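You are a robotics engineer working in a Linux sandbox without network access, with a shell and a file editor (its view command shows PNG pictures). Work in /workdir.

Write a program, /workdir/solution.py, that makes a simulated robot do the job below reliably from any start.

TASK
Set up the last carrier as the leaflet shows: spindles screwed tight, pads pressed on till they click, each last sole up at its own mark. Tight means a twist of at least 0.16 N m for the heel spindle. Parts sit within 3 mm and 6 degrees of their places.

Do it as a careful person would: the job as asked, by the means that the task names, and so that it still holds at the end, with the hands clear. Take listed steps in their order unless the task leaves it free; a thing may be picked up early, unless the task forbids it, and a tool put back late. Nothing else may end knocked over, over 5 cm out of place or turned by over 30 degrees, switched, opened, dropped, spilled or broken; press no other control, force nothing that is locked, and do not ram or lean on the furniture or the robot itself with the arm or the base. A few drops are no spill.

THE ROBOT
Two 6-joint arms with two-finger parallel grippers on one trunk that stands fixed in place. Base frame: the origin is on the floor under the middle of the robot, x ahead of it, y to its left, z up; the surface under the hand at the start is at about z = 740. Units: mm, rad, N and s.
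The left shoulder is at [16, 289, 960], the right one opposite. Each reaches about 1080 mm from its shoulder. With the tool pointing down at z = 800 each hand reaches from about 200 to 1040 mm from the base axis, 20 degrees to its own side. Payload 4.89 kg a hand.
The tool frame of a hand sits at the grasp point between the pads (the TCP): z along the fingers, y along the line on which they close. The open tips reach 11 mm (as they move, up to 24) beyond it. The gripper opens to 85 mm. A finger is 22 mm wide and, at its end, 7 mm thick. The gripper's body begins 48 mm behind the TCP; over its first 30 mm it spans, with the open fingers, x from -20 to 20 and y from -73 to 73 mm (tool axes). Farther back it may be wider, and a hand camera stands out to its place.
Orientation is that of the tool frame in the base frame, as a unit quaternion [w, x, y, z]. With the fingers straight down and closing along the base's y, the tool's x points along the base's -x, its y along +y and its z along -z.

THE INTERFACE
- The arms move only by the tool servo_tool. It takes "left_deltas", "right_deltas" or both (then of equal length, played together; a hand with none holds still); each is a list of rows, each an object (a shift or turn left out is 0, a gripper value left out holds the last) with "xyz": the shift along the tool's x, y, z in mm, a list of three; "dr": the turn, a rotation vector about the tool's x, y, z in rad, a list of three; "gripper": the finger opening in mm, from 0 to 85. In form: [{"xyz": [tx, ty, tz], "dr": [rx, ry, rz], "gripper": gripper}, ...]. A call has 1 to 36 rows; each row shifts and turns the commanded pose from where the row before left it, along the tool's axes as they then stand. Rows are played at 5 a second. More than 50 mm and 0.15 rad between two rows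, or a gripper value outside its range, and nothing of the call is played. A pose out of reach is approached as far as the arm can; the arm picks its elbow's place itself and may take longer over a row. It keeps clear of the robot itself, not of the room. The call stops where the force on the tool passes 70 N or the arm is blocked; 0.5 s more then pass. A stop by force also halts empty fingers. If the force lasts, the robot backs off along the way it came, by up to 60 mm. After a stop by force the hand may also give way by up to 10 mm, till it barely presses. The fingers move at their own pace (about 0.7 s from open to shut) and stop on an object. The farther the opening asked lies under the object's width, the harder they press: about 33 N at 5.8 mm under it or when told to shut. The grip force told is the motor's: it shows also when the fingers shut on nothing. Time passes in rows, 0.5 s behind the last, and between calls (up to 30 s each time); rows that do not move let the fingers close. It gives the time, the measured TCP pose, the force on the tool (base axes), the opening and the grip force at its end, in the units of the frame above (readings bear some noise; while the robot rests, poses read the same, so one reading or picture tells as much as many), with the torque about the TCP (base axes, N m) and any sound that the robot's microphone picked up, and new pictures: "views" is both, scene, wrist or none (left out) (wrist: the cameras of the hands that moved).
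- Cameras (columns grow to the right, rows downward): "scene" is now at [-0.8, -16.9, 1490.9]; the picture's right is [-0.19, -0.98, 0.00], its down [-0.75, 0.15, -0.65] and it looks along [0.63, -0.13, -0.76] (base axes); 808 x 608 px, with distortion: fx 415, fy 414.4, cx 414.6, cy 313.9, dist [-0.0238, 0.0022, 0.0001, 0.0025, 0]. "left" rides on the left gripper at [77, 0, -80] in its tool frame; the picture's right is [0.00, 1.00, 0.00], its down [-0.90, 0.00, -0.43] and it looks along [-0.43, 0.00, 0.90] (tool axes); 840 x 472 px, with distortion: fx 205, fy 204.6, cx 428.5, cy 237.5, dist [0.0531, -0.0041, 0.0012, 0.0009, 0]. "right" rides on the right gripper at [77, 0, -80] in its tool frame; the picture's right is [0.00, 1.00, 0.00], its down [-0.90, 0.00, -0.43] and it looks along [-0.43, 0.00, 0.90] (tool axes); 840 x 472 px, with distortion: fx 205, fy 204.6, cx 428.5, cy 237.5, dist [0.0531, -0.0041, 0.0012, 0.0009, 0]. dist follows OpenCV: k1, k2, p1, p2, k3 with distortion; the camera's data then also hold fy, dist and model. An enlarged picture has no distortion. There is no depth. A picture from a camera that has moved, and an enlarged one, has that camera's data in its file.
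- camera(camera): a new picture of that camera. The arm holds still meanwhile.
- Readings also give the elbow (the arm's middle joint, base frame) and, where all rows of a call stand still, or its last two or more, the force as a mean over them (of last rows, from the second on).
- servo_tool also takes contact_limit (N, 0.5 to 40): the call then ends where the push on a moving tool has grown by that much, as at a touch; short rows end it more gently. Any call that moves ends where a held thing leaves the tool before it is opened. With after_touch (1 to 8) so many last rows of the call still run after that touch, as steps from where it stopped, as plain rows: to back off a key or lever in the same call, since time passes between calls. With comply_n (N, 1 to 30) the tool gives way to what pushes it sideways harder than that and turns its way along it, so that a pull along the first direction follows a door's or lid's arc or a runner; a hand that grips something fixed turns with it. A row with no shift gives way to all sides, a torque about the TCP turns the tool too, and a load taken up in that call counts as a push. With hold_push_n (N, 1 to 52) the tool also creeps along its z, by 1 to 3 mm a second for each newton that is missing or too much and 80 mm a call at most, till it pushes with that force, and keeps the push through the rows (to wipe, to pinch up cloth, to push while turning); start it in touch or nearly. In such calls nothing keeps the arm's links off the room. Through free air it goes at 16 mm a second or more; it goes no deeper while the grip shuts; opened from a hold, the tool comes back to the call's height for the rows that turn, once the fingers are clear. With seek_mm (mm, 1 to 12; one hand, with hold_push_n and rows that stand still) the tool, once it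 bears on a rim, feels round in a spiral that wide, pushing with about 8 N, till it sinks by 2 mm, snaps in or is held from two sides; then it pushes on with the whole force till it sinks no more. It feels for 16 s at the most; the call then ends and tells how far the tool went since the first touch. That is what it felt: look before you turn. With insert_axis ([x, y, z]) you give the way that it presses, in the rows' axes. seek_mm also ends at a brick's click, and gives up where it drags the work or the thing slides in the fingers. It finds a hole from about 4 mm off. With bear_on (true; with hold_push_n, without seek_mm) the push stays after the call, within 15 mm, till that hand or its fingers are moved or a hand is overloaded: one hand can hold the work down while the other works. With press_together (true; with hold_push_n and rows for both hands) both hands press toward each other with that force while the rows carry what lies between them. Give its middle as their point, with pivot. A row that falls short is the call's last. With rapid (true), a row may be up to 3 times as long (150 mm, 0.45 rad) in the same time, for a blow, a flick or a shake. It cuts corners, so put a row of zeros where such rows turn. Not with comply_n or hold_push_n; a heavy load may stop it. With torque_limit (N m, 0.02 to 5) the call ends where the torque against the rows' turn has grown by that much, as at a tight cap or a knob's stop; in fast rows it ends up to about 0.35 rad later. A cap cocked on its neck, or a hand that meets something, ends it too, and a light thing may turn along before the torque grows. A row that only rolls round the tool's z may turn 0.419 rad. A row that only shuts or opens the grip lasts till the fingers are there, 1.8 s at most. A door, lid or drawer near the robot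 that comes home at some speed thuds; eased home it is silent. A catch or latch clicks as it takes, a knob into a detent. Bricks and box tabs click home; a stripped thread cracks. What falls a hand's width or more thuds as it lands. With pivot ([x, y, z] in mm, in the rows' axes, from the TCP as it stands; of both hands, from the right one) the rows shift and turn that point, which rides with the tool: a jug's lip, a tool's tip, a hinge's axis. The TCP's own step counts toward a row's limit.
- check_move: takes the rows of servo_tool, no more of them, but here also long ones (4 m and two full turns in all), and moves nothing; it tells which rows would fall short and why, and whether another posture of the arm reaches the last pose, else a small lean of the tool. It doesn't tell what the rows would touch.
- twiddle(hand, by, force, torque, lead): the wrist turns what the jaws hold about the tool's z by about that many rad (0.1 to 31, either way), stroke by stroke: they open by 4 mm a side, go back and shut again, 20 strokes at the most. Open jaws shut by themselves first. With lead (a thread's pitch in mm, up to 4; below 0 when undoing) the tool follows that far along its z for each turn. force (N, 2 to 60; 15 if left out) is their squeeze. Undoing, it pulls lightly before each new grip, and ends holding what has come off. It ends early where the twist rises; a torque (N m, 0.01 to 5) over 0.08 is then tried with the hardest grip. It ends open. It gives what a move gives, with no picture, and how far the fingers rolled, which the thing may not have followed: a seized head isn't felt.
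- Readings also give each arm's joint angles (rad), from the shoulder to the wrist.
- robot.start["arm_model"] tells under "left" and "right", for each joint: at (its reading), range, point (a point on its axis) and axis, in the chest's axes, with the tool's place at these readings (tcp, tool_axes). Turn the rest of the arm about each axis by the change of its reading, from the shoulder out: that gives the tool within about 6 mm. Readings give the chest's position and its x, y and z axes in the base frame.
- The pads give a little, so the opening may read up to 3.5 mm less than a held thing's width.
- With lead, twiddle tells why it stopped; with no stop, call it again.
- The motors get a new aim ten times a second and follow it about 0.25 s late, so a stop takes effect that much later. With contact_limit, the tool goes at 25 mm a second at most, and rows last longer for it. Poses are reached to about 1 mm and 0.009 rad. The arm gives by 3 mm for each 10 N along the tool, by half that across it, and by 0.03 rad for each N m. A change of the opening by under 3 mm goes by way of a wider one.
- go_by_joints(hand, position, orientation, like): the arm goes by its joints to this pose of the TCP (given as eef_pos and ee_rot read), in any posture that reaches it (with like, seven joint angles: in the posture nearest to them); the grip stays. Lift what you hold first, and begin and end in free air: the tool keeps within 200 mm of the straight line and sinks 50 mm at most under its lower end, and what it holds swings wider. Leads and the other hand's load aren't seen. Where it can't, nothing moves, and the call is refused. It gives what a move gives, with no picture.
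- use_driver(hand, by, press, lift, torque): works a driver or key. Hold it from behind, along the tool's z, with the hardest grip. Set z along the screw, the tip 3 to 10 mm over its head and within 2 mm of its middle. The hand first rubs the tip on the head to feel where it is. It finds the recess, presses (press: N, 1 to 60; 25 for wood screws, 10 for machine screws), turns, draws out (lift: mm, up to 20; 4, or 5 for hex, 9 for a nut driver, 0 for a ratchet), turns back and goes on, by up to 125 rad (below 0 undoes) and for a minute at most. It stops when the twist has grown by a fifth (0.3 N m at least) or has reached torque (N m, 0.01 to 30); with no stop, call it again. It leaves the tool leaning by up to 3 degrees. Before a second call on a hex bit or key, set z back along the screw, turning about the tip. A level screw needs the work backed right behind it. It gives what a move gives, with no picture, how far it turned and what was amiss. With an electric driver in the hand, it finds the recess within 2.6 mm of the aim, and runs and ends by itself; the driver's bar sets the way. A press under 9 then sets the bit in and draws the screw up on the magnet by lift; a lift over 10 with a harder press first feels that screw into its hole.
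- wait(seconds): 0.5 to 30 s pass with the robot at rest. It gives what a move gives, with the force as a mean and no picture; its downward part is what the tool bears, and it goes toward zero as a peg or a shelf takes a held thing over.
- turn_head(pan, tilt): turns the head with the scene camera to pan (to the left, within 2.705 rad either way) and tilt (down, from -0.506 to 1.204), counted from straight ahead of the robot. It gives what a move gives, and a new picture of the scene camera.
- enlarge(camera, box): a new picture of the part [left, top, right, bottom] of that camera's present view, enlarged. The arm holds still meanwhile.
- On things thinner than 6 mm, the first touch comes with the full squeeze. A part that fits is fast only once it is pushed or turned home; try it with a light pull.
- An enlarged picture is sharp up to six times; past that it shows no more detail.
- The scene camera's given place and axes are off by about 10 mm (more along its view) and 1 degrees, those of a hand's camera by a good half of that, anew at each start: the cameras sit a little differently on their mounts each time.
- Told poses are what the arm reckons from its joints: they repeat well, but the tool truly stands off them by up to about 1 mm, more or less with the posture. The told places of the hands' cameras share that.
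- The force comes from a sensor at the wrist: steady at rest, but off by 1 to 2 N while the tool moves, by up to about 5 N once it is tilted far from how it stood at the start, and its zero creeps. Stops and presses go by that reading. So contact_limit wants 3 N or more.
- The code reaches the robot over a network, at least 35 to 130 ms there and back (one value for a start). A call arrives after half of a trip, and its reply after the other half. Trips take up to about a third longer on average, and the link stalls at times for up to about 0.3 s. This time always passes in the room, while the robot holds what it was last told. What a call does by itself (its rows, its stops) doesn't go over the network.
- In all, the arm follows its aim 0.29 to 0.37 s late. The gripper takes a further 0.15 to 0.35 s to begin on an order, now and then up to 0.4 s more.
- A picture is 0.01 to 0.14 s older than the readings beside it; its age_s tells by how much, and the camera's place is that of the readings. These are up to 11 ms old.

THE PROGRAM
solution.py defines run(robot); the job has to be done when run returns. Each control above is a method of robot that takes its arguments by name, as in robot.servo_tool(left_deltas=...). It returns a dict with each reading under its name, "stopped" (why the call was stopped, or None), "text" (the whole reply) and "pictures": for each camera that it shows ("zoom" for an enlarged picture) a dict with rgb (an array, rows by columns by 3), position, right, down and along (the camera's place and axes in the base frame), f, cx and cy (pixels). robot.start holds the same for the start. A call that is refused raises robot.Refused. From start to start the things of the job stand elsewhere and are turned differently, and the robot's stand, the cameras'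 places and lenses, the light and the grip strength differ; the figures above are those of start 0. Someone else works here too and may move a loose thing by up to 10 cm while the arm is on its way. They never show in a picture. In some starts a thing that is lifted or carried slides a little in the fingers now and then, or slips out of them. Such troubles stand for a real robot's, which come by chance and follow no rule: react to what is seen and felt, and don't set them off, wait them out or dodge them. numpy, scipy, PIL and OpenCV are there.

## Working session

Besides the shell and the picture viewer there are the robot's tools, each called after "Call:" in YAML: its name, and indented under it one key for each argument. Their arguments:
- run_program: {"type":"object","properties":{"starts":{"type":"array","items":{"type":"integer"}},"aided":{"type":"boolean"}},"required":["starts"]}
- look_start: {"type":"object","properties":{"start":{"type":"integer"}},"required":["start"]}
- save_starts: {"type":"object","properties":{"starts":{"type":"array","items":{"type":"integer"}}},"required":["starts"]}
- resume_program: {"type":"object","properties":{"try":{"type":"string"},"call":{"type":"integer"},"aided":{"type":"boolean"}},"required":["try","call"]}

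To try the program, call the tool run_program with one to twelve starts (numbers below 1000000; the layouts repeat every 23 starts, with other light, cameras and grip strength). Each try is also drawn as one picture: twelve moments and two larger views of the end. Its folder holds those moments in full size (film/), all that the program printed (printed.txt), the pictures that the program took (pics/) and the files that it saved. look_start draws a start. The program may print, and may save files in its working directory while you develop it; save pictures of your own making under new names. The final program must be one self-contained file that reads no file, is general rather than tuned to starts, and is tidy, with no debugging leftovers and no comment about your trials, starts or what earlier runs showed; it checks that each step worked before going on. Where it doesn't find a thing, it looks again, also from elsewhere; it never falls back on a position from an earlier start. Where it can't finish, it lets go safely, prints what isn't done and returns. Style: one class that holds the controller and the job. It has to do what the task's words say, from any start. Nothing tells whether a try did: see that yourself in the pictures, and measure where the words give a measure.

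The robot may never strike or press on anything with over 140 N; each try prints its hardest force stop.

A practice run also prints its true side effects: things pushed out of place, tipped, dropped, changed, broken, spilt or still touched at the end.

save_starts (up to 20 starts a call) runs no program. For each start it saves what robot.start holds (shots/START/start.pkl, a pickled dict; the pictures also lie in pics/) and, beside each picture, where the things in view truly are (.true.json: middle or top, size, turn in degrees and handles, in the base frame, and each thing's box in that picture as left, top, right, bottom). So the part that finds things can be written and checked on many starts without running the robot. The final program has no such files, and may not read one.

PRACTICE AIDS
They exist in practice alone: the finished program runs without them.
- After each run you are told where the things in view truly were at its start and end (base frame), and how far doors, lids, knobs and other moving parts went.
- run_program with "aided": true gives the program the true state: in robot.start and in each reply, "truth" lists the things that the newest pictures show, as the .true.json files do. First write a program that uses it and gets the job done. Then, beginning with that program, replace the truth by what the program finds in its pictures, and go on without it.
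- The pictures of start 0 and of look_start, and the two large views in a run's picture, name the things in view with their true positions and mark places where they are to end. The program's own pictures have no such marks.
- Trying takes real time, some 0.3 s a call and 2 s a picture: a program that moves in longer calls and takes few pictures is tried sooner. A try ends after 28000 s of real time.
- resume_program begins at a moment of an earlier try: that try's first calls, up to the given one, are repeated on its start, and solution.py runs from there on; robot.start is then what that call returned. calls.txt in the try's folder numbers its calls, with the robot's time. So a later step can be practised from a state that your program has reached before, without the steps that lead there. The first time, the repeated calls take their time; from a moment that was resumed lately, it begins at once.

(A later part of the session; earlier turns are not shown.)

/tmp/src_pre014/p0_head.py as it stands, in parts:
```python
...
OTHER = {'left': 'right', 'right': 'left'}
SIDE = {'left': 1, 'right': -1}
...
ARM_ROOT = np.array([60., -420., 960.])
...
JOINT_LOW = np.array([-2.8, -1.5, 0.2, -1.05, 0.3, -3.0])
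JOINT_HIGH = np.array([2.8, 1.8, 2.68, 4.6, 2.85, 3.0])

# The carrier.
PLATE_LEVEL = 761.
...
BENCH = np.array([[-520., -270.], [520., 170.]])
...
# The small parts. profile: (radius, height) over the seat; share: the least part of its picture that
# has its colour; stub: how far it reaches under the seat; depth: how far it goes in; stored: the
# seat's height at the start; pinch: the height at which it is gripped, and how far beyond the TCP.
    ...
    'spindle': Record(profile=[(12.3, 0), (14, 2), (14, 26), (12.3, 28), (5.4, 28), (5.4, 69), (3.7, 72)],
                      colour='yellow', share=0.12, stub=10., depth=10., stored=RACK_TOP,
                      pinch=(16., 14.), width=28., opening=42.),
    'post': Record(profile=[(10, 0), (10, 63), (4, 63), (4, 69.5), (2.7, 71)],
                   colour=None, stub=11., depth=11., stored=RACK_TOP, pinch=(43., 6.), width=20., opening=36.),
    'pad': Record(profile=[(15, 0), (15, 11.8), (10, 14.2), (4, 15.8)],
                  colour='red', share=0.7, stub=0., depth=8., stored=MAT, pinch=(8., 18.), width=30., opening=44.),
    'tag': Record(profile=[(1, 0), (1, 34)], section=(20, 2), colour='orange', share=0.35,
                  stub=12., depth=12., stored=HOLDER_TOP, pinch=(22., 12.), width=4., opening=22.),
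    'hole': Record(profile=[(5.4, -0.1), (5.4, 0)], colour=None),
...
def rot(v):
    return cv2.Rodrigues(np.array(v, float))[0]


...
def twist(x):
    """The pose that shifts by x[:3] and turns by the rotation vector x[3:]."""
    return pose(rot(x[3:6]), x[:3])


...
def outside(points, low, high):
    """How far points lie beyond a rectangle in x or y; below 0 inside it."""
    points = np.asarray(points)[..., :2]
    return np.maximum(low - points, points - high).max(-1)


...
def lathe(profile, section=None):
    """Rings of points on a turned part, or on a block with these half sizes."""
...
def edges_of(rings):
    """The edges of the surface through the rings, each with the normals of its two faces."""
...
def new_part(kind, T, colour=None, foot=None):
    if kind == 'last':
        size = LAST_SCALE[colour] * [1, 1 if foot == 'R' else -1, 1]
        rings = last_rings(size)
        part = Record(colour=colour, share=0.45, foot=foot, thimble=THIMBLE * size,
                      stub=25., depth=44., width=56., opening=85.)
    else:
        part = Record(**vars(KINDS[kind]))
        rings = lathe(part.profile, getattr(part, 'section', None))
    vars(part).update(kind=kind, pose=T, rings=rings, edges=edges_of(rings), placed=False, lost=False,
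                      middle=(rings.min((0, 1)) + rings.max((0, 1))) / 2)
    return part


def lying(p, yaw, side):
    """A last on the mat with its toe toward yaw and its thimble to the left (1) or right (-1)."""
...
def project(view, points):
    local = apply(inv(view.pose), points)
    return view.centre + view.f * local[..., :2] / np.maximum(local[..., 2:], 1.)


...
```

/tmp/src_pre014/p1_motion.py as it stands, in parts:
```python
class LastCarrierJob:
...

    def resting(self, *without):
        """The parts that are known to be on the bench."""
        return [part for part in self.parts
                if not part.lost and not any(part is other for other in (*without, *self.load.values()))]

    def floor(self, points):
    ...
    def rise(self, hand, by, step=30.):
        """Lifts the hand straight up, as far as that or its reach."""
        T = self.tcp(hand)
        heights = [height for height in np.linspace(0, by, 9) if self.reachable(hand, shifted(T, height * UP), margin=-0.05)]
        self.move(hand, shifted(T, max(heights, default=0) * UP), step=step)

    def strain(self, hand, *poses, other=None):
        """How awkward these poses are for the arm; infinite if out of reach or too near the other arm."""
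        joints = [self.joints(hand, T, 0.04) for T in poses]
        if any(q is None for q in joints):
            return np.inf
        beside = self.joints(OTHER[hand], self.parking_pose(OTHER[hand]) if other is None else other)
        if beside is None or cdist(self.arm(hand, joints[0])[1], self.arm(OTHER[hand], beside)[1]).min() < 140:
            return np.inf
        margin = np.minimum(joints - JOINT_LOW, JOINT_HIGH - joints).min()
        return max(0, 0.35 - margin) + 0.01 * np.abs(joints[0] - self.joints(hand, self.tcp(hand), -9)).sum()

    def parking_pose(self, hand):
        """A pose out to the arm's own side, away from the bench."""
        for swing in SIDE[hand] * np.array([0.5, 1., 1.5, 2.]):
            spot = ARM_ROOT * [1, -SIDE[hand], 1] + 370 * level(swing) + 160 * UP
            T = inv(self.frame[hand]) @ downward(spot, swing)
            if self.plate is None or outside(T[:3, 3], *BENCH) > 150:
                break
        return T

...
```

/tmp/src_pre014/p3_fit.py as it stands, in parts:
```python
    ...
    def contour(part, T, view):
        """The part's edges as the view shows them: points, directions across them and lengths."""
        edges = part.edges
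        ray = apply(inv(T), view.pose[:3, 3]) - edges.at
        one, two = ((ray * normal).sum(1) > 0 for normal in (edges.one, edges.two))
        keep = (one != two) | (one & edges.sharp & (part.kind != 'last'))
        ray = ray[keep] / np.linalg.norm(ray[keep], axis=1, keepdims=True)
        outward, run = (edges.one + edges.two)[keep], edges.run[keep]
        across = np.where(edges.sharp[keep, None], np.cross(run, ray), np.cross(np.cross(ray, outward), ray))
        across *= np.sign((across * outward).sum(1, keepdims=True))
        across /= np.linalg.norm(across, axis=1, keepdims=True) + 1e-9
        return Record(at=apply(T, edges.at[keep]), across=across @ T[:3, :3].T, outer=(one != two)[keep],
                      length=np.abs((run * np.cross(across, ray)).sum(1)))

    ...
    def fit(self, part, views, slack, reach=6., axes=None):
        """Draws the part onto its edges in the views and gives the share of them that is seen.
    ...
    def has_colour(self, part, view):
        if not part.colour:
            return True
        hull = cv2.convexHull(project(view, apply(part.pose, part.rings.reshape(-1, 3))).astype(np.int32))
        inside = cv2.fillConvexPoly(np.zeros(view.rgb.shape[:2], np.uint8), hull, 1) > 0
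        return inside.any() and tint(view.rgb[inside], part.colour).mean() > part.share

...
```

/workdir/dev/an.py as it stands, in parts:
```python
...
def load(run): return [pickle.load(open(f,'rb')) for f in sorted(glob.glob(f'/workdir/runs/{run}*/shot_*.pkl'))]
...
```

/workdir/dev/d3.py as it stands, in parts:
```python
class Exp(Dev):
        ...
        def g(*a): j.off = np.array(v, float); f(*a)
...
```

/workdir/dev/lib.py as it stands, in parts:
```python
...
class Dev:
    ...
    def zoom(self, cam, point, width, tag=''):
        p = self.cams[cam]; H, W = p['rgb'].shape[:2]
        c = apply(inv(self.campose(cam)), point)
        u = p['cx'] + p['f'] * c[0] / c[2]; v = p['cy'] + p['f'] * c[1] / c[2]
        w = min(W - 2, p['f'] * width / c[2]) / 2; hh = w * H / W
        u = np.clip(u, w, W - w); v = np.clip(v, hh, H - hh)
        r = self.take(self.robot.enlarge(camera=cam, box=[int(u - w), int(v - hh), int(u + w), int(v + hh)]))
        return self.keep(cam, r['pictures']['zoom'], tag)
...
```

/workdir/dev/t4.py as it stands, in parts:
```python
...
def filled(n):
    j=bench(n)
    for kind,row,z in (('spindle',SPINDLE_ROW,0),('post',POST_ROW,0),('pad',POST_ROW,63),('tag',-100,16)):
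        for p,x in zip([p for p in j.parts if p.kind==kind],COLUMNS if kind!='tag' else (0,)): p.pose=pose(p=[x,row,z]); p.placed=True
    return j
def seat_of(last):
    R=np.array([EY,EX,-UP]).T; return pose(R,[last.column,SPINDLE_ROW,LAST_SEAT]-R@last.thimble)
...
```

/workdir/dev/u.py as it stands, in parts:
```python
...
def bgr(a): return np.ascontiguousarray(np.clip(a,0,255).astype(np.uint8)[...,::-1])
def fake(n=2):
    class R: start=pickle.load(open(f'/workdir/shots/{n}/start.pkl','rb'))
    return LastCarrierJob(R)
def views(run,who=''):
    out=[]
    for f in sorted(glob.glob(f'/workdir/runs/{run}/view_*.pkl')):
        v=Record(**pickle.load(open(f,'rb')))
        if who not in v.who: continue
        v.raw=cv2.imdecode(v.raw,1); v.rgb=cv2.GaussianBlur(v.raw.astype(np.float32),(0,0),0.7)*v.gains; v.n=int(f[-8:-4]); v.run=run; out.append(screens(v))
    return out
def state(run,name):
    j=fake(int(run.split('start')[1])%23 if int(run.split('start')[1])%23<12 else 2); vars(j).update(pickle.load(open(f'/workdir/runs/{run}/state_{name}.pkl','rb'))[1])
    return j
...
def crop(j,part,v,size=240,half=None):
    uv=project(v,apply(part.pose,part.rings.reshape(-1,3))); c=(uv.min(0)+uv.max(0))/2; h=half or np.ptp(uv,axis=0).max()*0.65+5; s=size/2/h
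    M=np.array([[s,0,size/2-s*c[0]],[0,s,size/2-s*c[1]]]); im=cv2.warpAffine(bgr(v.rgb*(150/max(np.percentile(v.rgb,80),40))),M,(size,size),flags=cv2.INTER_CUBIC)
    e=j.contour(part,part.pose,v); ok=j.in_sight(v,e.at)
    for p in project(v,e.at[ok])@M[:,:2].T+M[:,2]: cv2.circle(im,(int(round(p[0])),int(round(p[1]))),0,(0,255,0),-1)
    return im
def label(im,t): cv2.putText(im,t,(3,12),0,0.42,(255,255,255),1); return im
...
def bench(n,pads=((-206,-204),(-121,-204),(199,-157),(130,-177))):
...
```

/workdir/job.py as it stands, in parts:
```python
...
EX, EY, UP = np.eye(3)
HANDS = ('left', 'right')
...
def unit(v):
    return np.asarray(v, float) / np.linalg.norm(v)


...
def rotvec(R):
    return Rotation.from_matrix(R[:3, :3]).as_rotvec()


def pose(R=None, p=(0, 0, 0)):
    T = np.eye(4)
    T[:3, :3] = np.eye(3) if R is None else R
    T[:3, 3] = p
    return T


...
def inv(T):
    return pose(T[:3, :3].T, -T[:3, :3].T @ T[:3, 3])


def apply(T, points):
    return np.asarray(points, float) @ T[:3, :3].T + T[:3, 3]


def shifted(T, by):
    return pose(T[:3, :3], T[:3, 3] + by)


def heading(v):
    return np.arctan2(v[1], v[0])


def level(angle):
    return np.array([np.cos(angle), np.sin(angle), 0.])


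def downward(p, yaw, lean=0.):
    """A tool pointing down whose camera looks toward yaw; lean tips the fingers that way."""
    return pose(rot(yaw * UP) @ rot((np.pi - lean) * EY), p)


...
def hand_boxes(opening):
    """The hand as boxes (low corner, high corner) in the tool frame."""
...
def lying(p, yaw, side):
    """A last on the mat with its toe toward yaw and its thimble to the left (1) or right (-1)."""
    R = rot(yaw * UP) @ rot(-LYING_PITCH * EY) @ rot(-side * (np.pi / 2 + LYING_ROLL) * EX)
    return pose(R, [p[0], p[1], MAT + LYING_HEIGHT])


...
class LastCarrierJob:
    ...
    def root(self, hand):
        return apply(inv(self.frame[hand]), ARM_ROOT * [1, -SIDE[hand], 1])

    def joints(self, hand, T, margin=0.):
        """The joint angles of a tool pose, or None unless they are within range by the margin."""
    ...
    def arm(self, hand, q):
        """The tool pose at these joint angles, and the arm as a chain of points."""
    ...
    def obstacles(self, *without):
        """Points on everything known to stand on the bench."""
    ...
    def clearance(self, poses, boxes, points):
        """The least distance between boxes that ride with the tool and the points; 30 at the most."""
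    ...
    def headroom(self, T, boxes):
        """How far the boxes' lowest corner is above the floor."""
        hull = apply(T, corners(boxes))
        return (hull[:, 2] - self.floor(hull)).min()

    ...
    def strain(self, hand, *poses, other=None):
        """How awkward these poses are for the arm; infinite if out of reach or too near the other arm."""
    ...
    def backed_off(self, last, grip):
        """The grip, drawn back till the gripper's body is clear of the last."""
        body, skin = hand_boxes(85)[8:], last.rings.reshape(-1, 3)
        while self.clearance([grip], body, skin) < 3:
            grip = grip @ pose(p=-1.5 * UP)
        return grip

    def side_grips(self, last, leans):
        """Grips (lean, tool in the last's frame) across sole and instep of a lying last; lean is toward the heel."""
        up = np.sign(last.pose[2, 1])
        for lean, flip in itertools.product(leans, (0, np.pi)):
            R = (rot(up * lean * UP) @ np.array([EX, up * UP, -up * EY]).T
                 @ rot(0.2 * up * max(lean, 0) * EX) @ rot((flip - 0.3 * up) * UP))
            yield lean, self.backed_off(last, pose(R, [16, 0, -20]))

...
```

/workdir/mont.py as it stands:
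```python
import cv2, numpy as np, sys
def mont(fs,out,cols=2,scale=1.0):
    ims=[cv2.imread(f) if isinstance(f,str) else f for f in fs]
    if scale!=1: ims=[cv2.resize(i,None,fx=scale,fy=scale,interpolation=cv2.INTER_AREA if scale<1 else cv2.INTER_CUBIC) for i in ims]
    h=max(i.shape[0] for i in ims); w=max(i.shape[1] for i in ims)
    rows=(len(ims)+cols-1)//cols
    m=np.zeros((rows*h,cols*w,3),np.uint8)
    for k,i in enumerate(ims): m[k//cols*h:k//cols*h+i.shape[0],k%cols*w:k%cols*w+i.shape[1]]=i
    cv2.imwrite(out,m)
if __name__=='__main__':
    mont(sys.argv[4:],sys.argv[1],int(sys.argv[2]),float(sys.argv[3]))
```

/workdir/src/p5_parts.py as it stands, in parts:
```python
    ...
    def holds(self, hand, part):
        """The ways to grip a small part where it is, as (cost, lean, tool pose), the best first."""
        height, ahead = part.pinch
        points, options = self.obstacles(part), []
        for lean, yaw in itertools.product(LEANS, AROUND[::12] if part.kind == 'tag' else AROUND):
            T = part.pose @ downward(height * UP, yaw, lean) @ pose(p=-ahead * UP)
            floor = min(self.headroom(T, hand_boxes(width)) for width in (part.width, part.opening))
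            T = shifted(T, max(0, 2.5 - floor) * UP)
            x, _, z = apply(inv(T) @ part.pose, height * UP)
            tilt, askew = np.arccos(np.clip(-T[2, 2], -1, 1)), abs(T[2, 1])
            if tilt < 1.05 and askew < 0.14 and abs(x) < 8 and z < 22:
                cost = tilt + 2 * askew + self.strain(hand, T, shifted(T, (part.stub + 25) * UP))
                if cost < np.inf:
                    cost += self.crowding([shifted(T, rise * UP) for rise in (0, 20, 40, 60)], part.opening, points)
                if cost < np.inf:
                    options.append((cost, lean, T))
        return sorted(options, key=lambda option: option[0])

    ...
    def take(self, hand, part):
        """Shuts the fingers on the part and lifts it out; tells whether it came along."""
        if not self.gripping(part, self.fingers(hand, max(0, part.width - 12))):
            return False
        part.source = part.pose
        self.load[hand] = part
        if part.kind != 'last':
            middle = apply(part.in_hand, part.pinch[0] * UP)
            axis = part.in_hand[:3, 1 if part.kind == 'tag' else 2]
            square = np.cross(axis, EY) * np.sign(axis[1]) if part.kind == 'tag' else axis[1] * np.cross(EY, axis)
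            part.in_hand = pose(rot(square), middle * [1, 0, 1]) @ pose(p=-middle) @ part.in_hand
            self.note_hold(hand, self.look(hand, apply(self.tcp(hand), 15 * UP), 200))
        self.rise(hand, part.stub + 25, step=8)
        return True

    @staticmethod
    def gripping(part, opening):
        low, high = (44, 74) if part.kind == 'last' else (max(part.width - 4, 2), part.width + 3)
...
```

```bash
cd /workdir; ./lg 014_start7 200 215 | cut -c1-330; echo; ./lg 014_start3 45 70 '!look'; echo; ./lg 014_start2 290 300; tail -n 3 runs/014_start7/calls.txt | cut -c1-600
```

```text
200 travel/move l 20 [441.4 -178.4 117.4] F [0.1 0 0.2] w 35.5 0.0
201 look left pick/view_of
 fit settle post 0.84 [441.11 -182.1 8] moved [0.91 -0.2 0] [0 0 0]
202 pick/move l 4 [440.4 -182.2 109.3] F [0.5 0.1 0.8] w 35.5 0.0
203 pick/feel l 11 {7} [441.7 -182.3 56.3] F [-0.3 -0.3 0.8] w 35.5 0.2
204 pick/move l 3 [441.4 -181.4 57.6] F [0 -0.1 0] w 35.5 0.1
205 take/fingers l 2 [441.4 -181.6 57.6] F [0 -0.3 0.1] w 19.6 37.2
206 look left pick/take
 sight note_hold post 0.70 in tool [-1.69 -0.38 51.75] moved [-1.17 -0.39 2.13] [0 0 0]
207 rise/move l 7 [440.9 -181.8 92.7] F [0 -0.1 -1.4] w 19.6 37.6
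208 travel/move l 16 [147.2 62.1 96.3] F [0.1 0.6 -1.5] w 19.6 37.5
209 look left set_post/line_up
 sight check_hold post 0.09 in tool [-1.69 -0.38 51.75] moved [0 0 0] [0 0 0]
 sight check_hold post 0.32 in tool [-7.1 -0.36 55.11] moved [5.55 0.02 5.11] [0 -0.31 0]
 fit line_up hole 1.00 [156.39 78.3 0] moved [0.39 -0.2 0] [0 0 0]
210 line_up/move l 4 [157.4 82.7 89.2] F [2.9 3.7 26.8] w 19.9 38.1
FAILED Traceback (most recent call last):
211 let_go/fingers l 2 [157.4 82.6 89.3] F [-0.1 -0.1 -0.4] w 36.0 0.0
212 rise/move l 4 [156.7 79.1 116.7] F [0.6 -0.1 -0.3] w 36.0 0.1

45 travel/move r 11 [689.9 57.0 360.0] F [1 0 -0.1] w 85.1 0.1
46 travel/move l 26 [-296.2 14.2 119.2] F [-1.5 -2 2.7] w 85.1 0.0
 fit settle last 0.80 [-280.56 5.89 18.08] moved [0.1 0.15 -0.04] [0 0 0]
48 pick/move l 5 [-295.4 15.0 87.8] F [-1.1 -2.3 3.3] w 85.1 0.1
49 pick/feel l 11 {7} [-295.4 15.0 35.3] F [-0.8 -1.8 2.4] w 85.1 0.1
50 pick/move l 3 [-295.4 15.0 35.5] F [-0.6 -2 2.7] w 85.1 0.1
51 take/fingers l 2 [-295.7 14.8 35.7] F [-1.7 -2.3 3.3] w 58.1 42.5
52 rise/move l 9 [-294.9 15.2 85.3] F [-1.4 -2.2 -2.7] w 58.1 42.7
53 travel/move l 9 [-114.7 24.1 97.9] F [-1.4 -2.4 -1.7] w 58.1 42.5
54 lay_down/move l 5 [-114.6 24.2 70.2] F [-1.6 -2.2 -2.4] w 58.1 42.8
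55 lay_down/feel l 12 {5} [-115.0 24.5 50.2] F [-1.9 -1.6 -2.4] w 58.1 42.7 TOUCH9 
56 let_go/fingers l 2 [-114.7 24.2 50.3] F [-0.9 -1.8 1.5] w 85.1 0.0
57 rise/move l 4 [-114.6 24.2 110.4] F [-1.4 -2.2 2.6] w 85.1 0.1
SAVED yL at call 57
58 travel/move l 13 [-418.9 -37.1 82.3] F [-1.6 -3.2 3.7] w 3.4 0.0
59 drag/move l 5 [-418.8 -39.1 71.2] F [-0.6 -4 5.4] w 3.4 0.0
60 drag/lifting_force l 3 [-418.8 -39.0 71.2] F [-0.4 -4.5 6.1] w 3.4 0.2
61 drag/feel l 15 {5} [-418.6 -39.2 71.1] F [-0.6 -3.1 5] w 3.4 0.1 TOUCH4 
62 <module>/run/drag l 28 {'hold_push_n': 17.8} [-301.3 -69.0 33.5] F [-0.1 -0.8 19.9] w 3.4 0.0
63 rise/move l 4 [-301.3 -71.0 64.5] F [-1 -3.4 2.7] w 3.4 0.0
64 travel/move l 23 [-352.4 -146.4 211.4] F [-0.9 -1.1 1.6] w 85.1 0.1
SAVED drag at call 65
66 travel/move l 5 [-341.9 -100.7 119.6] F [-1.6 -1.3 1.8] w 85.1 0.1
 fit settle last 1.00 [-409.71 5.27 18.46] moved [0.3 0.28 -0.01] [0 0 0]
68 pick/move l 14 [-346.6 -94.7 117.0] F [-1.3 -1.6 1.3] w 85.1 0.1 left hand out of reach, approached as far as the arm can: row 1 (row 1: joint 3 at its end (1 is at the shoulder); short by 6.0 mm and 0.0 rad)
FAILED Traceback (most recent call last):

290 travel/move l 8 [-30.2 -199.2 306.5] F [1 -1.1 0] w 85.3 0.1
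291 look left bench_views/view_from_above
292 travel/move l 9 [138.4 21.8 306.1] F [1.7 -0.4 0.8] w 85.3 0.1
293 look left bench_views/view_from_above
294 travel/move l 9 [382.2 -95.0 308.1] F [0.8 -0.3 -0.8] w 85.3 0.0 left hand out of reach, approached as far as the arm can: row 7 (row 7: the arm would meet the other arm; short by 8.0 mm and 0.0 rad)
295 look left bench_views/view_from_above
FAILED Traceback (most recent call last):
296 rise/move l 4 [381.9 -95.1 309.1] F [1.2 -0.8 0] w 85.3 0.1 left hand out of reach, approached as far as the arm can: row 1 (row 1: the arm would meet the other arm; short by 19.0 mm and 0.0 rad)
210 484.2 s servo_tool
211 487.0 s servo_tool
212 488.6 s servo_tool
```

```bash
cd /workdir/dev; cat > c1.py <<'EOF'
from u import *
ims=[]
for run,ns in (('014_start7',(206,209)),('014_start0',(73,76)),('014_start2',(238,241))):
    vs={v.n:v for v in views(run)}
    for n in ns:
        n=min(vs,key=lambda k:abs(k-n)); v=vs[n]; ims.append(label(cv2.resize(bgr(v.rgb),(560,315)),f'{run} {n} {v.who}'))
cv2.imwrite('/tmp/a.png',np.vstack([np.hstack(ims[i:i+2]) for i in (0,2,4)]))
v=[v for v in views('014_start7') if v.n==209][0]
print([ (t['name'],apply(inv(v.frame),t['centre']).round(1), {k:x for k,x in t.items() if k not in ('name','centre','box','handles')}) for t in v.truth if 'post' in t['name']])
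T=inv(v.frame)@v.hands['left'][0]; print(T)
EOF
python3 c1.py
```

```text
[('toe post', array([ 260.6, -182.6,   36.5]), {'size': [20.0, 20.0, 82.0], 'yaw': -90.0, 'tilt': 0, 'foot_top_z': [758.0, 840.0]}), ('toe post', array([ 320.6, -182.6,   36.5]), {'size': [20.0, 20.0, 82.0], 'yaw': -90.0, 'tilt': 0, 'foot_top_z': [758.0, 840.0]}), ('toe post', array([ 380.6, -182.6,   36.5]), {'size': [20.0, 20.0, 82.0], 'yaw': -90.0, 'tilt': 0, 'foot_top_z': [758.0, 840.0]}), ('toe post', array([148.6,  59.5,  45.5]), {'size': [20.0, 20.0, 82.0], 'yaw': -41.0, 'tilt': 4, 'foot_top_z': [766.0, 849.0]})]
[[  0.5    0.86   0.   147.21]
 [  0.86  -0.5    0.    62.06]
 [  0.     0.    -1.    96.32]
 [  0.     0.     0.     1.  ]]
```

View /tmp/a.png

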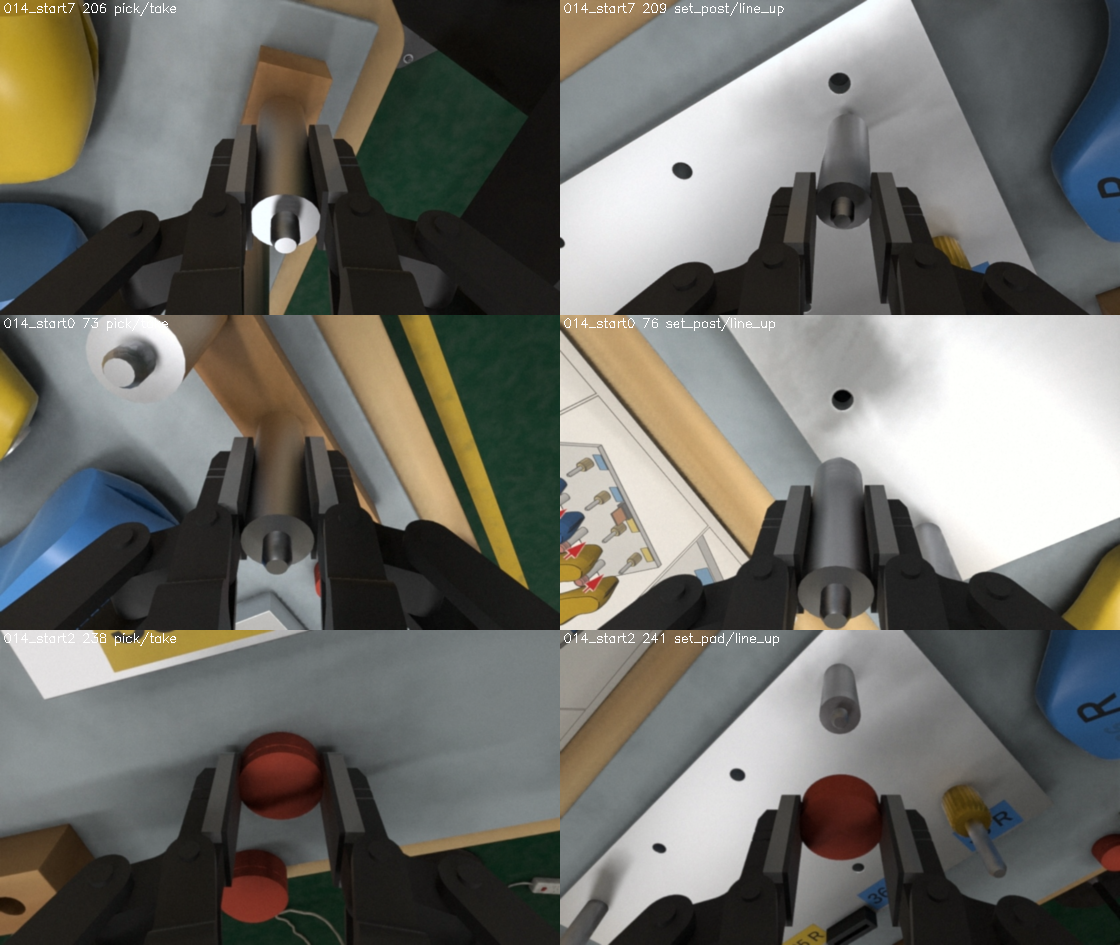

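```bash
cd /workdir/dev; cat > t5.py <<'EOF'
from t4 import *
s=pickle.load(open('/workdir/shots/2/start.pkl','rb')); am=s['arm_model']['left']; print([ (jn['range']) for jn in am['joints']] if 'joints' in am else am)
for n in (3,1,5,0):
    j=filled(n); L={(p.colour[0]+p.foot):p for p in j.parts if p.kind=='last'}
    for k in ('bR','yR','yL'): L[k].pose=seat_of(L[k])
    last=L['bL']; root=j.root('left'); u=unit((root-last.pose[:3,3])*[1,1,0]); pts=j.obstacles(last)
    out=[]
    for hd in (82,100,124):
        for d in range(-40,150,10):
            last.pose=lying(np.array([-410,4.5,0])+d*u,np.radians(hd),-1)
            ok=[l for l,side in j.side_grips(last,(0,.2,.35,.5,.6,.7,.8)) if j.strain('left',last.pose@side,shifted(last.pose@side,55*UP))<np.inf]
            if ok: out.append((hd,d,min(ok))); break
    print(n,root[:2],np.linalg.norm(root[:2]-[-410,4.5]).round(),out)
import json,glob
for n in range(12):
    t=[x for x in json.load(open(glob.glob(f'/workdir/shots/{n}/pics/*scene*.true.json')[0])) if True]
    t=t['things'] if isinstance(t,dict) else t
    print(n,[(x['centre'][:2],x['yaw']) for x in t if 'plate' in x['name']],end=' ')
EOF
python3 t5.py 2>&1 | cut -c1-900
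```

```text
{'at': [0.05271, 0.1693, 0.0, 1.77797, 1.94691, 1.5701, 0.05288], 'range': [[-2.96706, 2.96706], [-1.65806, 1.95477], [0.0, 0.0], [0.03491, 2.86234], [-1.15192, 4.76475], [-2.96706, 2.96706], [-3.05433, 3.05433]], 'point': [[60.0, 420.0, 0.0], [52.7, 282.2, 0.0], [52.7, 282.2, 0.0], [131.2, 409.2, 418.9], [495.2, 390.0, 274.8], [488.5, 263.2, 274.8], [588.3, 257.9, 174.7]], 'axis': [[0.0, 0.0, -1.0], [0.0526, 0.9986, 0.0], [0.0, 0.0, 0.0], [0.0526, 0.9986, 0.0], [-0.0526, -0.9986, 0.0], [0.9986, -0.0526, -0.0004], [0.0005, 0.0007, 1.0]], 'slides': [False, False, False, False, False, False, False], 'tcp': [588.3, 257.8, 32.7], 'tool_axes': [[-1.0, -0.0002, 0.0005], [-0.0002, 1.0, -0.0007], [-0.0005, -0.0007, -1.0]]}
3 [ 200.82 -890.95] 1084.0 [(82, 20, 0.8), (100, 0, 0.8), (124, 10, 0.8)]
1 [ 200.82 -841.46] 1043.0 [(82, -20, 0.8), (100, -40, 0.8), (124, -30, 0.8)]
5 [ 150.61 -891.66] 1057.0 [(82, -10, 0.8), (100, -20, 0.8), (124, -10, 0.8)]
0 [  79.11 -896.71] 1025.0 [(82, -40, 0.7), (100, -40, 0.7), (124, -40, 0.8)]
Traceback (most recent call last):
  File "/workdir/dev/t5.py", line 18, in <module>
    print(n,[(x['centre'][:2],x['yaw']) for x in t if 'plate' in x['name']],end=' ')
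                                                                 ~^^^^^^^^
TypeError: string indices must be integers, not 'str'
```

```bash
cd /workdir/dev; cat > t6.py <<'EOF'
from t4 import *
j=filled(3); L={(p.colour[0]+p.foot):p for p in j.parts if p.kind=='last'}
for k in ('bR','yR','yL'): L[k].pose=seat_of(L[k])
last=L['bL']; root=j.root('left'); u=unit((root-last.pose[:3,3])*[1,1,0]); pts=j.obstacles(last); P0=last.pose
from scipy.ndimage import zoom
skin=zoom(last.rings,(3,3,1),order=1).reshape(-1,3)
def bite(g):
    q=apply(inv(g),skin); q=q[(abs(q[:,0])<11)&(q[:,2]<19)]
    if len(q)<5: return None
    a,b=q[q[:,1].argmin()],q[q[:,1].argmax()]; w=apply(last.pose@g,q)
    return b[1]-a[1],(a[1]+b[1])/2,np.ptp(w[:,2]),apply(g,a),apply(g,b)
for x0,beta,lean in itertools.product((16,0,-15),(0.3,0.6),(0.6,0.8,1.0)):
    T=downward([0,0,0],heading(P0[:3,0])+beta,lean); T[:3,3]=apply(P0,[x0,0,-15]); g=j.backed_off(last,inv(P0)@T)
    if bite(g): g=g@pose(p=bite(g)[1]*EY); g=j.backed_off(last,g)
    for d in range(-140,150,5):
        T=shifted(P0,d*u)@g
        if j.strain('left',T,shifted(T,40*UP))<np.inf: break
    b=bite(g); print(x0,beta,lean,'need',d,'tcp',g[:3,3],b and f'width {b[0]:.0f} bite {b[2]:.0f} {b[3].round()} {b[4].round()}',f'head {j.headroom(P0@g,hand_boxes(85)):.0f} clear {j.clearance([P0@g],hand_boxes(85),pts):.0f} self {j.clearance([g],hand_boxes(85)[:8],skin):.0f}')
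EOF
python3 t6.py 2>&1 | cut -c1-900; cd ..; python3 - <<'EOF'
import json,glob
for n in range(12):
    t=json.load(open(glob.glob(f'/workdir/shots/{n}/pics/*scene*.true.json')[0]))
    t=[v for v in t.values() if isinstance(v,list)][0]
    print(n,[(x['centre'][:2],x['yaw']) for x in t if 'plate' in x['name']],end=' ')
EOF
```

```text
16 0.3 0.6 need 75 tcp [  9.02   9.81 -20.54] width 58 bite 48 [11.  6. 11.] [ -1. -15. -44.] head 30 clear 30 self 6
16 0.3 0.8 need 40 tcp [ -3.52  23.08 -18.16] width 58 bite 33 [ 8.  8. 12.] [-30.  25. -41.] head 30 clear 30 self 10
16 0.3 1.0 need 20 tcp [-19.93  28.38 -18.6 ] width 62 bite 25 [-4. 15. 11.] [-47.  25. -43.] head 11 clear 15 self 6
16 0.6 0.6 need 70 tcp [ 10.17  -1.15 -23.53] width 69 bite 56 [ 44. -10.  -3.] [-30.  23. -41.] head 20 clear 30 self -2
16 0.6 0.8 need 35 tcp [ -2.8   14.37 -23.3 ] width 75 bite 39 [33. 10. -2.] [-44.  25. -43.] head 22 clear 30 self -1
16 0.6 1.0 need 10 tcp [-20.6   22.46 -23.25] width 87 bite 29 [10.  7. 11.] [-64.  25. -47.] head 7 clear 16 self -3
0 0.3 0.6 need 65 tcp [ -1.64   4.23 -13.95] width 68 bite 51 [-1.  6. 22.] [-12. -22. -42.] head 22 clear 30 self -0
0 0.3 0.8 need 35 tcp [-11.73  15.55 -13.97] width 73 bite 37 [-2.  6. 23.] [-47.  25. -43.] head 21 clear 30 self 2
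0 0.3 1.0 need 15 tcp [-25.47  21.32 -14.8 ] width 81 bite 30 [-7.  8. 25.] [-64.  25. -47.] head 3 clear 6 self -0
0 0.6 0.6 need 60 tcp [ -5.37  -1.06 -22.85] width 77 bite 53 [ 7.  5. 15.] [-48.  23. -44.] head 18 clear 30 self -2
0 0.6 0.8 need 30 tcp [-14.29   8.31 -24.08] width 87 bite 42 [ 5.  5. 16.] [-63.  25. -46.] head 15 clear 30 self -3
0 0.6 1.0 need 10 tcp [-27.34  15.63 -22.91] width 100 bite 33 [ 2.  5. 19.] [-81.  24. -49.] head -1 clear 7 self -6
-15 0.3 0.6 need 50 tcp [-14.21   3.89  -8.25] width 82 bite 50 [-11.   6.  34.] [-51.  25. -44.] head 19 clear 30 self -2
-15 0.3 0.8 need 25 tcp [-21.8   11.51 -10.08] width 88 bite 40 [-12.   7.  35.] [-63.  25. -46.] head 15 clear 20 self -2
-15 0.3 1.0 need 5 tcp [-35.74  19.12 -10.81] width 95 bite 32 [-14.   7.  35.] [-80.  25. -48.] head -1 clear -3 self -4
-15 0.6 0.6 need 45 tcp [-18.88   0.73 -19.67] width 92 bite 50 [-2.  5. 24.] [-66.  25. -47.] head 18 clear 30 self -4
-15 0.6 0.8 need 20 tcp [-25.88   7.59 -20.57] width 101 bite 42 [-4.  5. 26.] [-80.  26. -48.] head 13 clear 22 self -6
-15 0.6 1.0 need 0 tcp [-35.11  12.11 -19.88] width 110 bite 36 [-5.  5. 28.] [-94.  23. -48.] head -6 clear -1 self -8
0 [([760.0, -146.0], -134.0)] 1 [([797.0, -33.0], -135.0)] 2 [([690.0, -68.0], -135.0)] 3 [([832.0, -68.0], -135.0)] 4 [([765.0, -68.0], -135.0)] 5 [([797.0, -104.0], -135.0)] 6 [([761.0, -68.0], -135.0)] 7 [([486.0, 490.0], -90.0)] 8 [([690.0, -68.0], -135.0)] 9 [([726.0, -104.0], -135.0)] 10 [([832.0, -68.0], -135.0)] 11 [([726.0, -104.0], -135.0)] 
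```

```bash
cd /workdir/dev; python3 - <<'EOF'
s=open('t6.py').read()
a=s.index('for x0,beta')
s=s[:a]+'''
for x0,beta,lean,aim in itertools.product((16,0,-15),(0.3,),(0.7,0.85,1.0,1.15),(0.6,1.)):
    z=np.sin(lean)*level(aim*heading(-u)+(1-aim)*heading(P0[:3,0]))-np.cos(lean)*UP; y=level(heading(P0[:3,0])+beta-np.pi/2); x=unit(np.cross(y,z)); x*=np.sign(x[2])
    T=pose(np.array([x,np.cross(z,x),z]).T,apply(P0,[x0,0,-15])); g=j.backed_off(last,inv(P0)@T)
    for _ in range(3):
        if bite(g): g=g@pose(p=bite(g)[1]*EY); g=j.backed_off(last,g)
    for d in range(-140,150,5):
        T=shifted(P0,d*u)@g
        if j.strain('left',T,shifted(T,40*UP))<np.inf: break
    b=bite(g); print(x0,aim,lean,'need',d,'tcp',g[:3,3].round(),f'{T[2,1]:.2f}',b and f'width {b[0]:.0f} bite {b[2]:.0f} {b[3].round()} {b[4].round()}',f'head {j.headroom(P0@g,hand_boxes(85)):.0f} clear {j.clearance([P0@g],hand_boxes(85),pts):.0f} self {j.clearance([g],hand_boxes(85)[:8],skin):.0f}')
'''
open('t6.py','w').write(s)
EOF
python3 t6.py 2>&1 | cut -c1-900
```

```text
16 0.6 0.7 need 60 tcp [ 12.   3. -21.] -0.07 width 59 bite 55 [-24.  26. -41.] [10.  7. 11.] head 20 clear 30 self -1
16 1.0 0.7 need 60 tcp [ 12.   1. -24.] -0.22 width 63 bite 59 [-23.  27. -41.] [ 39. -14.  -3.] head 11 clear 30 self 1
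16 0.6 0.85 need 40 tcp [  5.  10. -21.] -0.07 width 64 bite 45 [-33.  25. -42.] [ 8.  7. 12.] head 26 clear 30 self -1
16 1.0 0.85 need 45 tcp [  9.   4. -25.] -0.22 width 70 bite 55 [-30.  25. -41.] [41. -9. -3.] head 14 clear 30 self -1
16 0.6 1.0 need 25 tcp [ -8.  18. -19.] -0.07 width 71 bite 35 [-47.  26. -43.] [ 5.  7. 14.] head 33 clear 30 self 0
16 1.0 1.0 need 30 tcp [  1.   9. -25.] -0.21 width 78 bite 47 [-42.  25. -43.] [38. -2. -3.] head 19 clear 30 self -2
16 0.6 1.15 need 15 tcp [-26.  24. -19.] -0.05 width 83 bite 27 [-67.  26. -46.] [-1. 10. 17.] head 30 clear 30 self -2
16 1.0 1.15 need 15 tcp [-17.  18. -23.] -0.17 width 91 bite 38 [-63.  26. -46.] [ 5.  5. 16.] head 21 clear 30 self -3
0 0.6 0.7 need 45 tcp [ -3.   4. -15.] -0.07 width 73 bite 51 [-41.  25. -42.] [-1.  5. 23.] head 18 clear 30 self -1
0 1.0 0.7 need 45 tcp [ -2.   0. -19.] -0.22 width 76 bite 58 [-38.  25. -42.] [-1.  5. 23.] head 8 clear 30 self 1
0 0.6 0.85 need 30 tcp [ -9.  10. -16.] -0.07 width 78 bite 43 [-51.  26. -43.] [-2.  6. 23.] head 24 clear 30 self -1
0 1.0 0.85 need 30 tcp [ -5.   3. -21.] -0.22 width 82 bite 54 [-47.  25. -43.] [-1.  4. 23.] head 11 clear 30 self -1
0 0.6 1.0 need 15 tcp [-21.  17. -16.] -0.07 width 87 bite 36 [-64.  26. -46.] [-4.  6. 25.] head 29 clear 30 self -3
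0 1.0 1.0 need 20 tcp [-13.   9. -23.] -0.21 width 92 bite 48 [-60.  25. -46.] [-2.  5. 24.] head 17 clear 30 self -4
0 0.6 1.15 need 5 tcp [-35.  21. -15.] -0.05 width 98 bite 30 [-82.  24. -49.] [-7.  7. 27.] head 25 clear 23 self -5
0 1.0 1.15 need 10 tcp [-27.  15. -21.] -0.17 width 105 bite 40 [-78.  25. -48.] [-4.  5. 26.] head 17 clear 30 self -6
-15 0.6 0.7 need 35 tcp [-16.   4. -11.] -0.07 width 88 bite 50 [-56.  23. -45.] [-11.   6.  34.] head 16 clear 30 self -2
-15 1.0 0.7 need 35 tcp [-15.  -0. -15.] -0.22 width 91 bite 57 [-54.  25. -45.] [-11.   6.  34.] head 6 clear 30 self -3
-15 0.6 0.85 need 15 tcp [-23.  11. -12.] -0.07 width 93 bite 43 [-66.  25. -47.] [-11.   6.  34.] head 22 clear 30 self -4
-15 1.0 0.85 need 20 tcp [-18.   2. -18.] -0.22 width 97 bite 55 [-63.  25. -46.] [-11.   4.  34.] head 7 clear 30 self -5
-15 0.6 1.0 need 5 tcp [-32.  15. -12.] -0.07 width 101 bite 38 [-80.  25. -48.] [-13.   6.  36.] head 26 clear 30 self -6
-15 1.0 1.0 need 10 tcp [-25.   7. -19.] -0.21 width 106 bite 50 [-77.  26. -47.] [-12.   6.  36.] head 13 clear 30 self -7
-15 0.6 1.15 need 0 tcp [-43.  18. -11.] -0.05 width 109 bite 33 [-95.  23. -48.] [-14.   6.  37.] head 21 clear 15 self -7
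-15 1.0 1.15 need 5 tcp [-35.  12. -18.] -0.17 width 116 bite 44 [-91.  23. -49.] [-14.   6.  37.] head 12 clear 22 self -7
```

```bash
cd /workdir/dev; cat > c2.py <<'EOF'
from u import *
j=state('014_start2','p-156'); v=[v for v in views('014_start2') if v.n==295][0]
ch={}
for h in HANDS:
    T=inv(j.frame[h])@v.hands[h][0]; q=j.joints(h,T,-1); ch[h]=j.arm(h,q)[1]; print(h,T[:3,3],q,j.root(h))
D=cdist(ch['left'],ch['right']); a,b=np.unravel_index(D.argmin(),D.shape); print(D.min(),a%6,a//6,b%6,b//6,ch['left'][a],ch['right'][b])
for r in ('014_start0','014_start2','014_start3','014_start7'):
    j=state(r,'survey')
    for h in HANDS: print(r,h,j.frame[h][:3,3],f'{heading(j.frame[h][:3,0]):.4f}',j.mount_error[h][:3,3],rotvec(j.mount_error[h])*1000)
EOF
python3 c2.py
```

```text
left [382.21 -95.05 308.11] [0.99 0.62 0.93 1.55 1.57 2.3 ] [  96.97 -791.2   198.01]
right [772.25 161.85 358.3 ] [-1.37 -0.35  1.92  1.56  1.57 -0.38] [ 692.45 -199.37  199.6 ]
154.79610840003014 4 0 0 6 [ 360.97 -192.8   550.09] [ 511.06 -229.65  541.42]
014_start0 left [ 759.42 -145.33  761.75] -2.3416 [ 5.86 -0.23  6.8 ] [ -7.88   0.68 -13.13]
014_start0 right [ 760.23 -147.09  759.43] -2.3462 [1.66 4.67 1.35] [1.1  5.01 7.94]
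014_start2 left [689.97 -68.41 761.99] -2.3522 [-2.   -6.28 -0.37] [-0.48 -7.3   0.48]
014_start2 right [689.82 -69.92 760.4 ] -2.3539 [-0.65 -5.19 -0.39] [ 3.61 -1.33  1.61]
014_start3 left [831.35 -68.78 763.12] -2.3562 [ 2.28 -0.36  6.77] [-3.09 -0.02 -3.91]
014_start3 right [832.85 -69.64 760.63] -2.3575 [ 1.78 -4.31 -2.14] [ 5.33  4.31 -7.41]
014_start7 left [486.52 490.6  762.48] -1.5707 [-3.51  3.78 -1.66] [-0.16  5.32 -1.48]
014_start7 right [485.36 491.25 761.48] -1.5697 [ 2.44  2.39 -2.7 ] [-3.57 -9.61  2.13]
```

```bash
cd /workdir; python3 - <<'EOF'
def sub(path,*pairs):
    s=open(path).read()
    for a,b in pairs:
        assert s.count(a)==1,(path,a,s.count(a)); s=s.replace(a,b)
    open(path,'w').write(s)
def between(path,a,b,new):
    s=open(path).read(); i=s.index(a); k=s.index(b,i) if b else len(s); open(path,'w').write(s[:i]+new+s[k:])
open('dev/ed.py','w').write('''def sub(path,*pairs):
    path='/workdir/src/'+path if '/' not in path else path
    s=open(path).read()
    for a,b in pairs:
        assert s.count(a)==1,(path,a,s.count(a)); s=s.replace(a,b)
    open(path,'w').write(s)
def between(path,a,b,new):
    path='/workdir/src/'+path if '/' not in path else path
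    s=open(path).read(); i=s.index(a); k=s.index(b,i) if b else len(s); open(path,'w').write(s[:i]+new+s[k:])
''')
sub('src/p0_head.py',
("JOINT_HIGH = np.array([2.8, 1.8, 2.68, 4.6, 2.85, 3.0])\n","JOINT_HIGH = np.array([2.8, 1.8, 2.68, 4.6, 2.85, 3.0])\nLINK_RADII = np.tile([95., 95., 85., 80., 80., 60.], 8)\n"),
("stub=10., depth=10.,","stub=(5., 10.), depth=10.,"),("stub=11., depth=11.","stub=(5., 11.), depth=11."),("stub=0., depth=8.","stub=(15., 0.), depth=8."),("stub=12., depth=12.","stub=(1., 12.), depth=12."),
("stub: how far it reaches under the seat;","stub: radius and length under the seat;"),
("stub=25., depth=44.","stub=(0., 0.), depth=44."),
("""        rings = lathe(part.profile, getattr(part, 'section', None))
    vars(part).update(kind=kind, pose=T, rings=rings, edges=edges_of(rings), placed=False, lost=False,
                      middle=(rings.min((0, 1)) + rings.max((0, 1))) / 2)
""","""        rings = lathe(part.profile, getattr(part, 'section', None))
    radius, length = getattr(part, 'stub', (0, 0))
    stub = [lathe([(radius, -length), (radius, 0)], getattr(part, 'section', None))] if length else []
    whole = np.concatenate([piece[:-1] if kind == 'tag' else piece for piece in stub] + [rings])
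    vars(part).update(kind=kind, pose=T, rings=whole, edges=edges_of(rings), bare=edges_of(whole),
                      middle=(rings.min((0, 1)) + rings.max((0, 1))) / 2, placed=False, lost=False)
"""))
sub('src/p1_motion.py',
("""        if beside is None or cdist(self.arm(hand, joints[0])[1], self.arm(OTHER[hand], beside)[1]).min() < 140:
            return np.inf
""","""        if beside is None or (cdist(self.arm(hand, joints[0])[1], self.arm(OTHER[hand], beside)[1])
                              < LINK_RADII + LINK_RADII[:, None]).any():
            return np.inf
"""),
("370 * level(swing)","470 * level(swing)"),
("if self.plate is None or outside(T[:3, 3], *BENCH) > 150:","if self.plate is None or outside(T[:3, 3], *BENCH) > 150 and T[1, 3] < BENCH[1, 1] + 30:"),
("spot = ARM_ROOT * [1, -SIDE[hand], 1] + 470 * level(swing) + 160 * UP","spot = ARM_ROOT * [1, -SIDE[hand], 1] + (370 if self.plate is None else 470) * level(swing) + 160 * UP"),
("SIDE[hand] * np.array([0.5, 1., 1.5, 2.])","SIDE[hand] * np.arange(0.5, 2.3, 0.25)"))
sub('src/p3_fit.py',
("""    @staticmethod
    def contour(part, T, view):""","    def contour(self, part, T, view):"),
("        edges = part.edges\n","        exposed = T[2, 2] < 0.9 or part.kind == 'tag' and self.holder(part)\n        edges = part.bare if exposed else part.edges\n"),
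("project(view, apply(part.pose, part.rings.reshape(-1, 3))).astype","project(view, apply(part.pose, part.edges.at)).astype"))
sub('src/p1_motion.py',
("""    def resting(self, *without):
        \"\"\"The parts that are known to be on the bench.\"\"\"
        return [part for part in self.parts
                if not part.lost and not any(part is other for other in (*without, *self.load.values()))]
""","""    def holder(self, part):
        return next((hand for hand in HANDS if self.load[hand] is part), None)

    def resting(self, *without):
        \"\"\"The parts that are known to be on the bench.\"\"\"
        return [part for part in self.parts
                if not (part.lost or self.holder(part) or any(part is other for other in without))]
"""))
sub('src/p5_parts.py',("(part.stub + 25) * UP","(part.stub[1] + 25) * UP"),("self.rise(hand, part.stub + 25, step=8)","self.rise(hand, 50 if part.kind == 'last' else part.stub[1] + 25, step=8)"))
EOF
./build.sh; cat > dev/c3.py <<'EOF'
from u import *
import re
def cases(run):
    vs=views(run); out=[]; ref=None
    for v in vs:
        if v.who=='pick/take' : ref=v
        if 'line_up' in v.who and 'last' not in v.who: out.append((v,ref,v.who.split('/')[0][4:]))
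    return out
def truth_in_tool(v,kind,T):
    c=[(np.linalg.norm(apply(inv(v.frame),t['centre'])-T[:3,3]),t) for t in v.truth if kind in t['name']]
    d,t=min(c,key=lambda x:x[0]); return apply(inv(T),apply(inv(v.frame),t['centre'])),t['tilt']
data=[]
for run in ('014_start0','014_start2','014_start7'):
    j=state(run,'survey'); fits=pickle.load(open(f'/workdir/runs/{run}/fits.pkl','rb')); seen=set()
    for v,ref,kind in cases(run):
        if ref.n in seen: continue
        seen.add(ref.n); h=v.camera; P=[f for f in fits if f[1]=='settle' and f[0]<ref.n and f[2]==kind][-1][5]
        T0=inv(ref.frame)@ref.hands[h][0]; part=new_part(kind,P); ih=inv(T0)@P
        middle=apply(ih,part.pinch[0]*UP); axis=ih[:3,1 if kind=='tag' else 2]
        sq=np.cross(axis,EY)*np.sign(axis[1]) if kind=='tag' else axis[1]*np.cross(EY,axis)
        ih=pose(rot(sq),middle*[1,0,1])@pose(p=-middle)@ih
        T=inv(v.frame)@v.hands[h][0]; data.append((run,v,kind,h,T,ih,truth_in_tool(v,kind,T)))
pickle.dump(data,open('/tmp/holds.pkl','wb')); print(len(data))
EOF
cat > dev/c4.py <<'EOF'
from u import *
data=pickle.load(open('/tmp/holds.pkl','rb')); j=fake(); ims=[]
for run,v,kind,h,T,ih,(tc,tilt) in data:
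    part=new_part(kind,T@ih); j.load={'left':None,'right':None,h:part}
    start=T@ih; up=start[:3,2]; y=T[:3,1]; axes=pose(np.array([np.cross(y,up),y,up]).T,apply(start,part.pinch[0]*UP)); res=[]
    part.pose=start; q0=j.fit(part,[v],[0.3,1,0.5,0.002,0.003,0.002],3,axes); 
    for z,turn in itertools.product(range(0,-41,-5),(0,-0.2,0.2) if kind!='pad' else (0,)):
        part.pose=axes@twist([0,0,z,0,turn,0])@inv(axes)@start
        q=j.fit(part,[v],[0.3,1,3,0.002,0.1 if kind!='pad' else 0.002,0.002],4,axes); D=inv(axes)@part.pose@inv(start)@axes; res.append((q,D[:3,3],rotvec(D)[1],part.pose))
    q,d,t,P=max(res,key=lambda r:r[0]); c=(part.rings.min((0,1))+part.rings.max((0,1)))/2
    print(run[4:],v.n,kind,f'q0 {q0:.2f} q {q:.2f}',d.round(1),f'{t:.2f}','true',(axes[:3,:3].T@(apply(T,tc)-apply(start,c))).round(1),tilt)
    part.pose=P; ims.append(label(crop(j,part,v,200),f'{v.n} {q:.2f}'))
while len(ims)%6: ims.append(ims[0]*0)
cv2.imwrite('/tmp/a.png',np.vstack([np.hstack(ims[i:i+6]) for i in range(0,len(ims),6)]))
EOF
cd dev; python3 c3.py && python3 c4.py
```

```text
1531 solution.py
16
start0 55 post q0 0.74 q 0.89 [ 1.2 -0.7 -2. ] -0.03 true [0.7 0.5 0.1] 0
start0 76 post q0 0.75 q 0.89 [ 0.3 -1.1 -0.7] -0.03 true [-0.2  0.2  2.1] 1
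start0 96 post q0 0.67 q 0.87 [ 0.3 -1.3 -1.6] -0.03 true [-0.2 -0.6  0.4] 0
start0 118 post q0 0.74 q 0.87 [ 0.1 -1.  -0.1] -0.02 true [ 0.6 -0.   1.9] 0
start0 137 pad q0 0.88 q 0.89 [ 0.2 -0.5  0.1] 0.00 true [0.5 0.3 1.7] 0
start0 161 pad q0 0.88 q 0.88 [ 0.1 -0.9 -0.5] 0.00 true [ 70.7  53.8 -41.2] 0
start0 229 pad q0 0.97 q 0.97 [ 0.2 -0.7  0. ] 0.00 true [0.4 0.2 1.6] 0
start0 306 tag q0 0.79 q 0.85 [-0.4 -0.4 -7. ] 0.25 true [1.8 0.5 1.3] 0
start2 64 spindle q0 0.90 q 0.88 [ 0.1  1.  -0.1] 0.03 true [ 0.6  0.4 -2.2] 0
start2 137 spindle q0 0.80 q 0.88 [0.1 0.5 1. ] 0.04 true [ 109.  -164.9  -37.6] 0
start2 203 post q0 0.68 q 0.88 [0.1 1.  0.6] -0.04 true [ 1.3  0.1 -0.9] 1
start2 223 post q0 0.68 q 0.89 [0.1 1.  0.5] -0.04 true [ 1.1 -0.1 -1.3] 0
start2 241 pad q0 0.76 q 0.77 [ 0.1  0.7 -0.8] -0.00 true [-0.   0.6 -0.5] 0
start7 61 spindle q0 0.82 q 0.84 [-0.   0.3 -0.4] 0.03 true [-0.9  0.2 -0.8] 0
start7 134 spindle q0 0.81 q 0.83 [-0.1 -0.1 -0.5] 0.04 true [ 0.   0.1 -1.9] 0
start7 209 post q0 0.32 q 0.52 [ -1.2   0.2 -30.3] 0.03 true [  1.1   2.5 -31.2] 4
```

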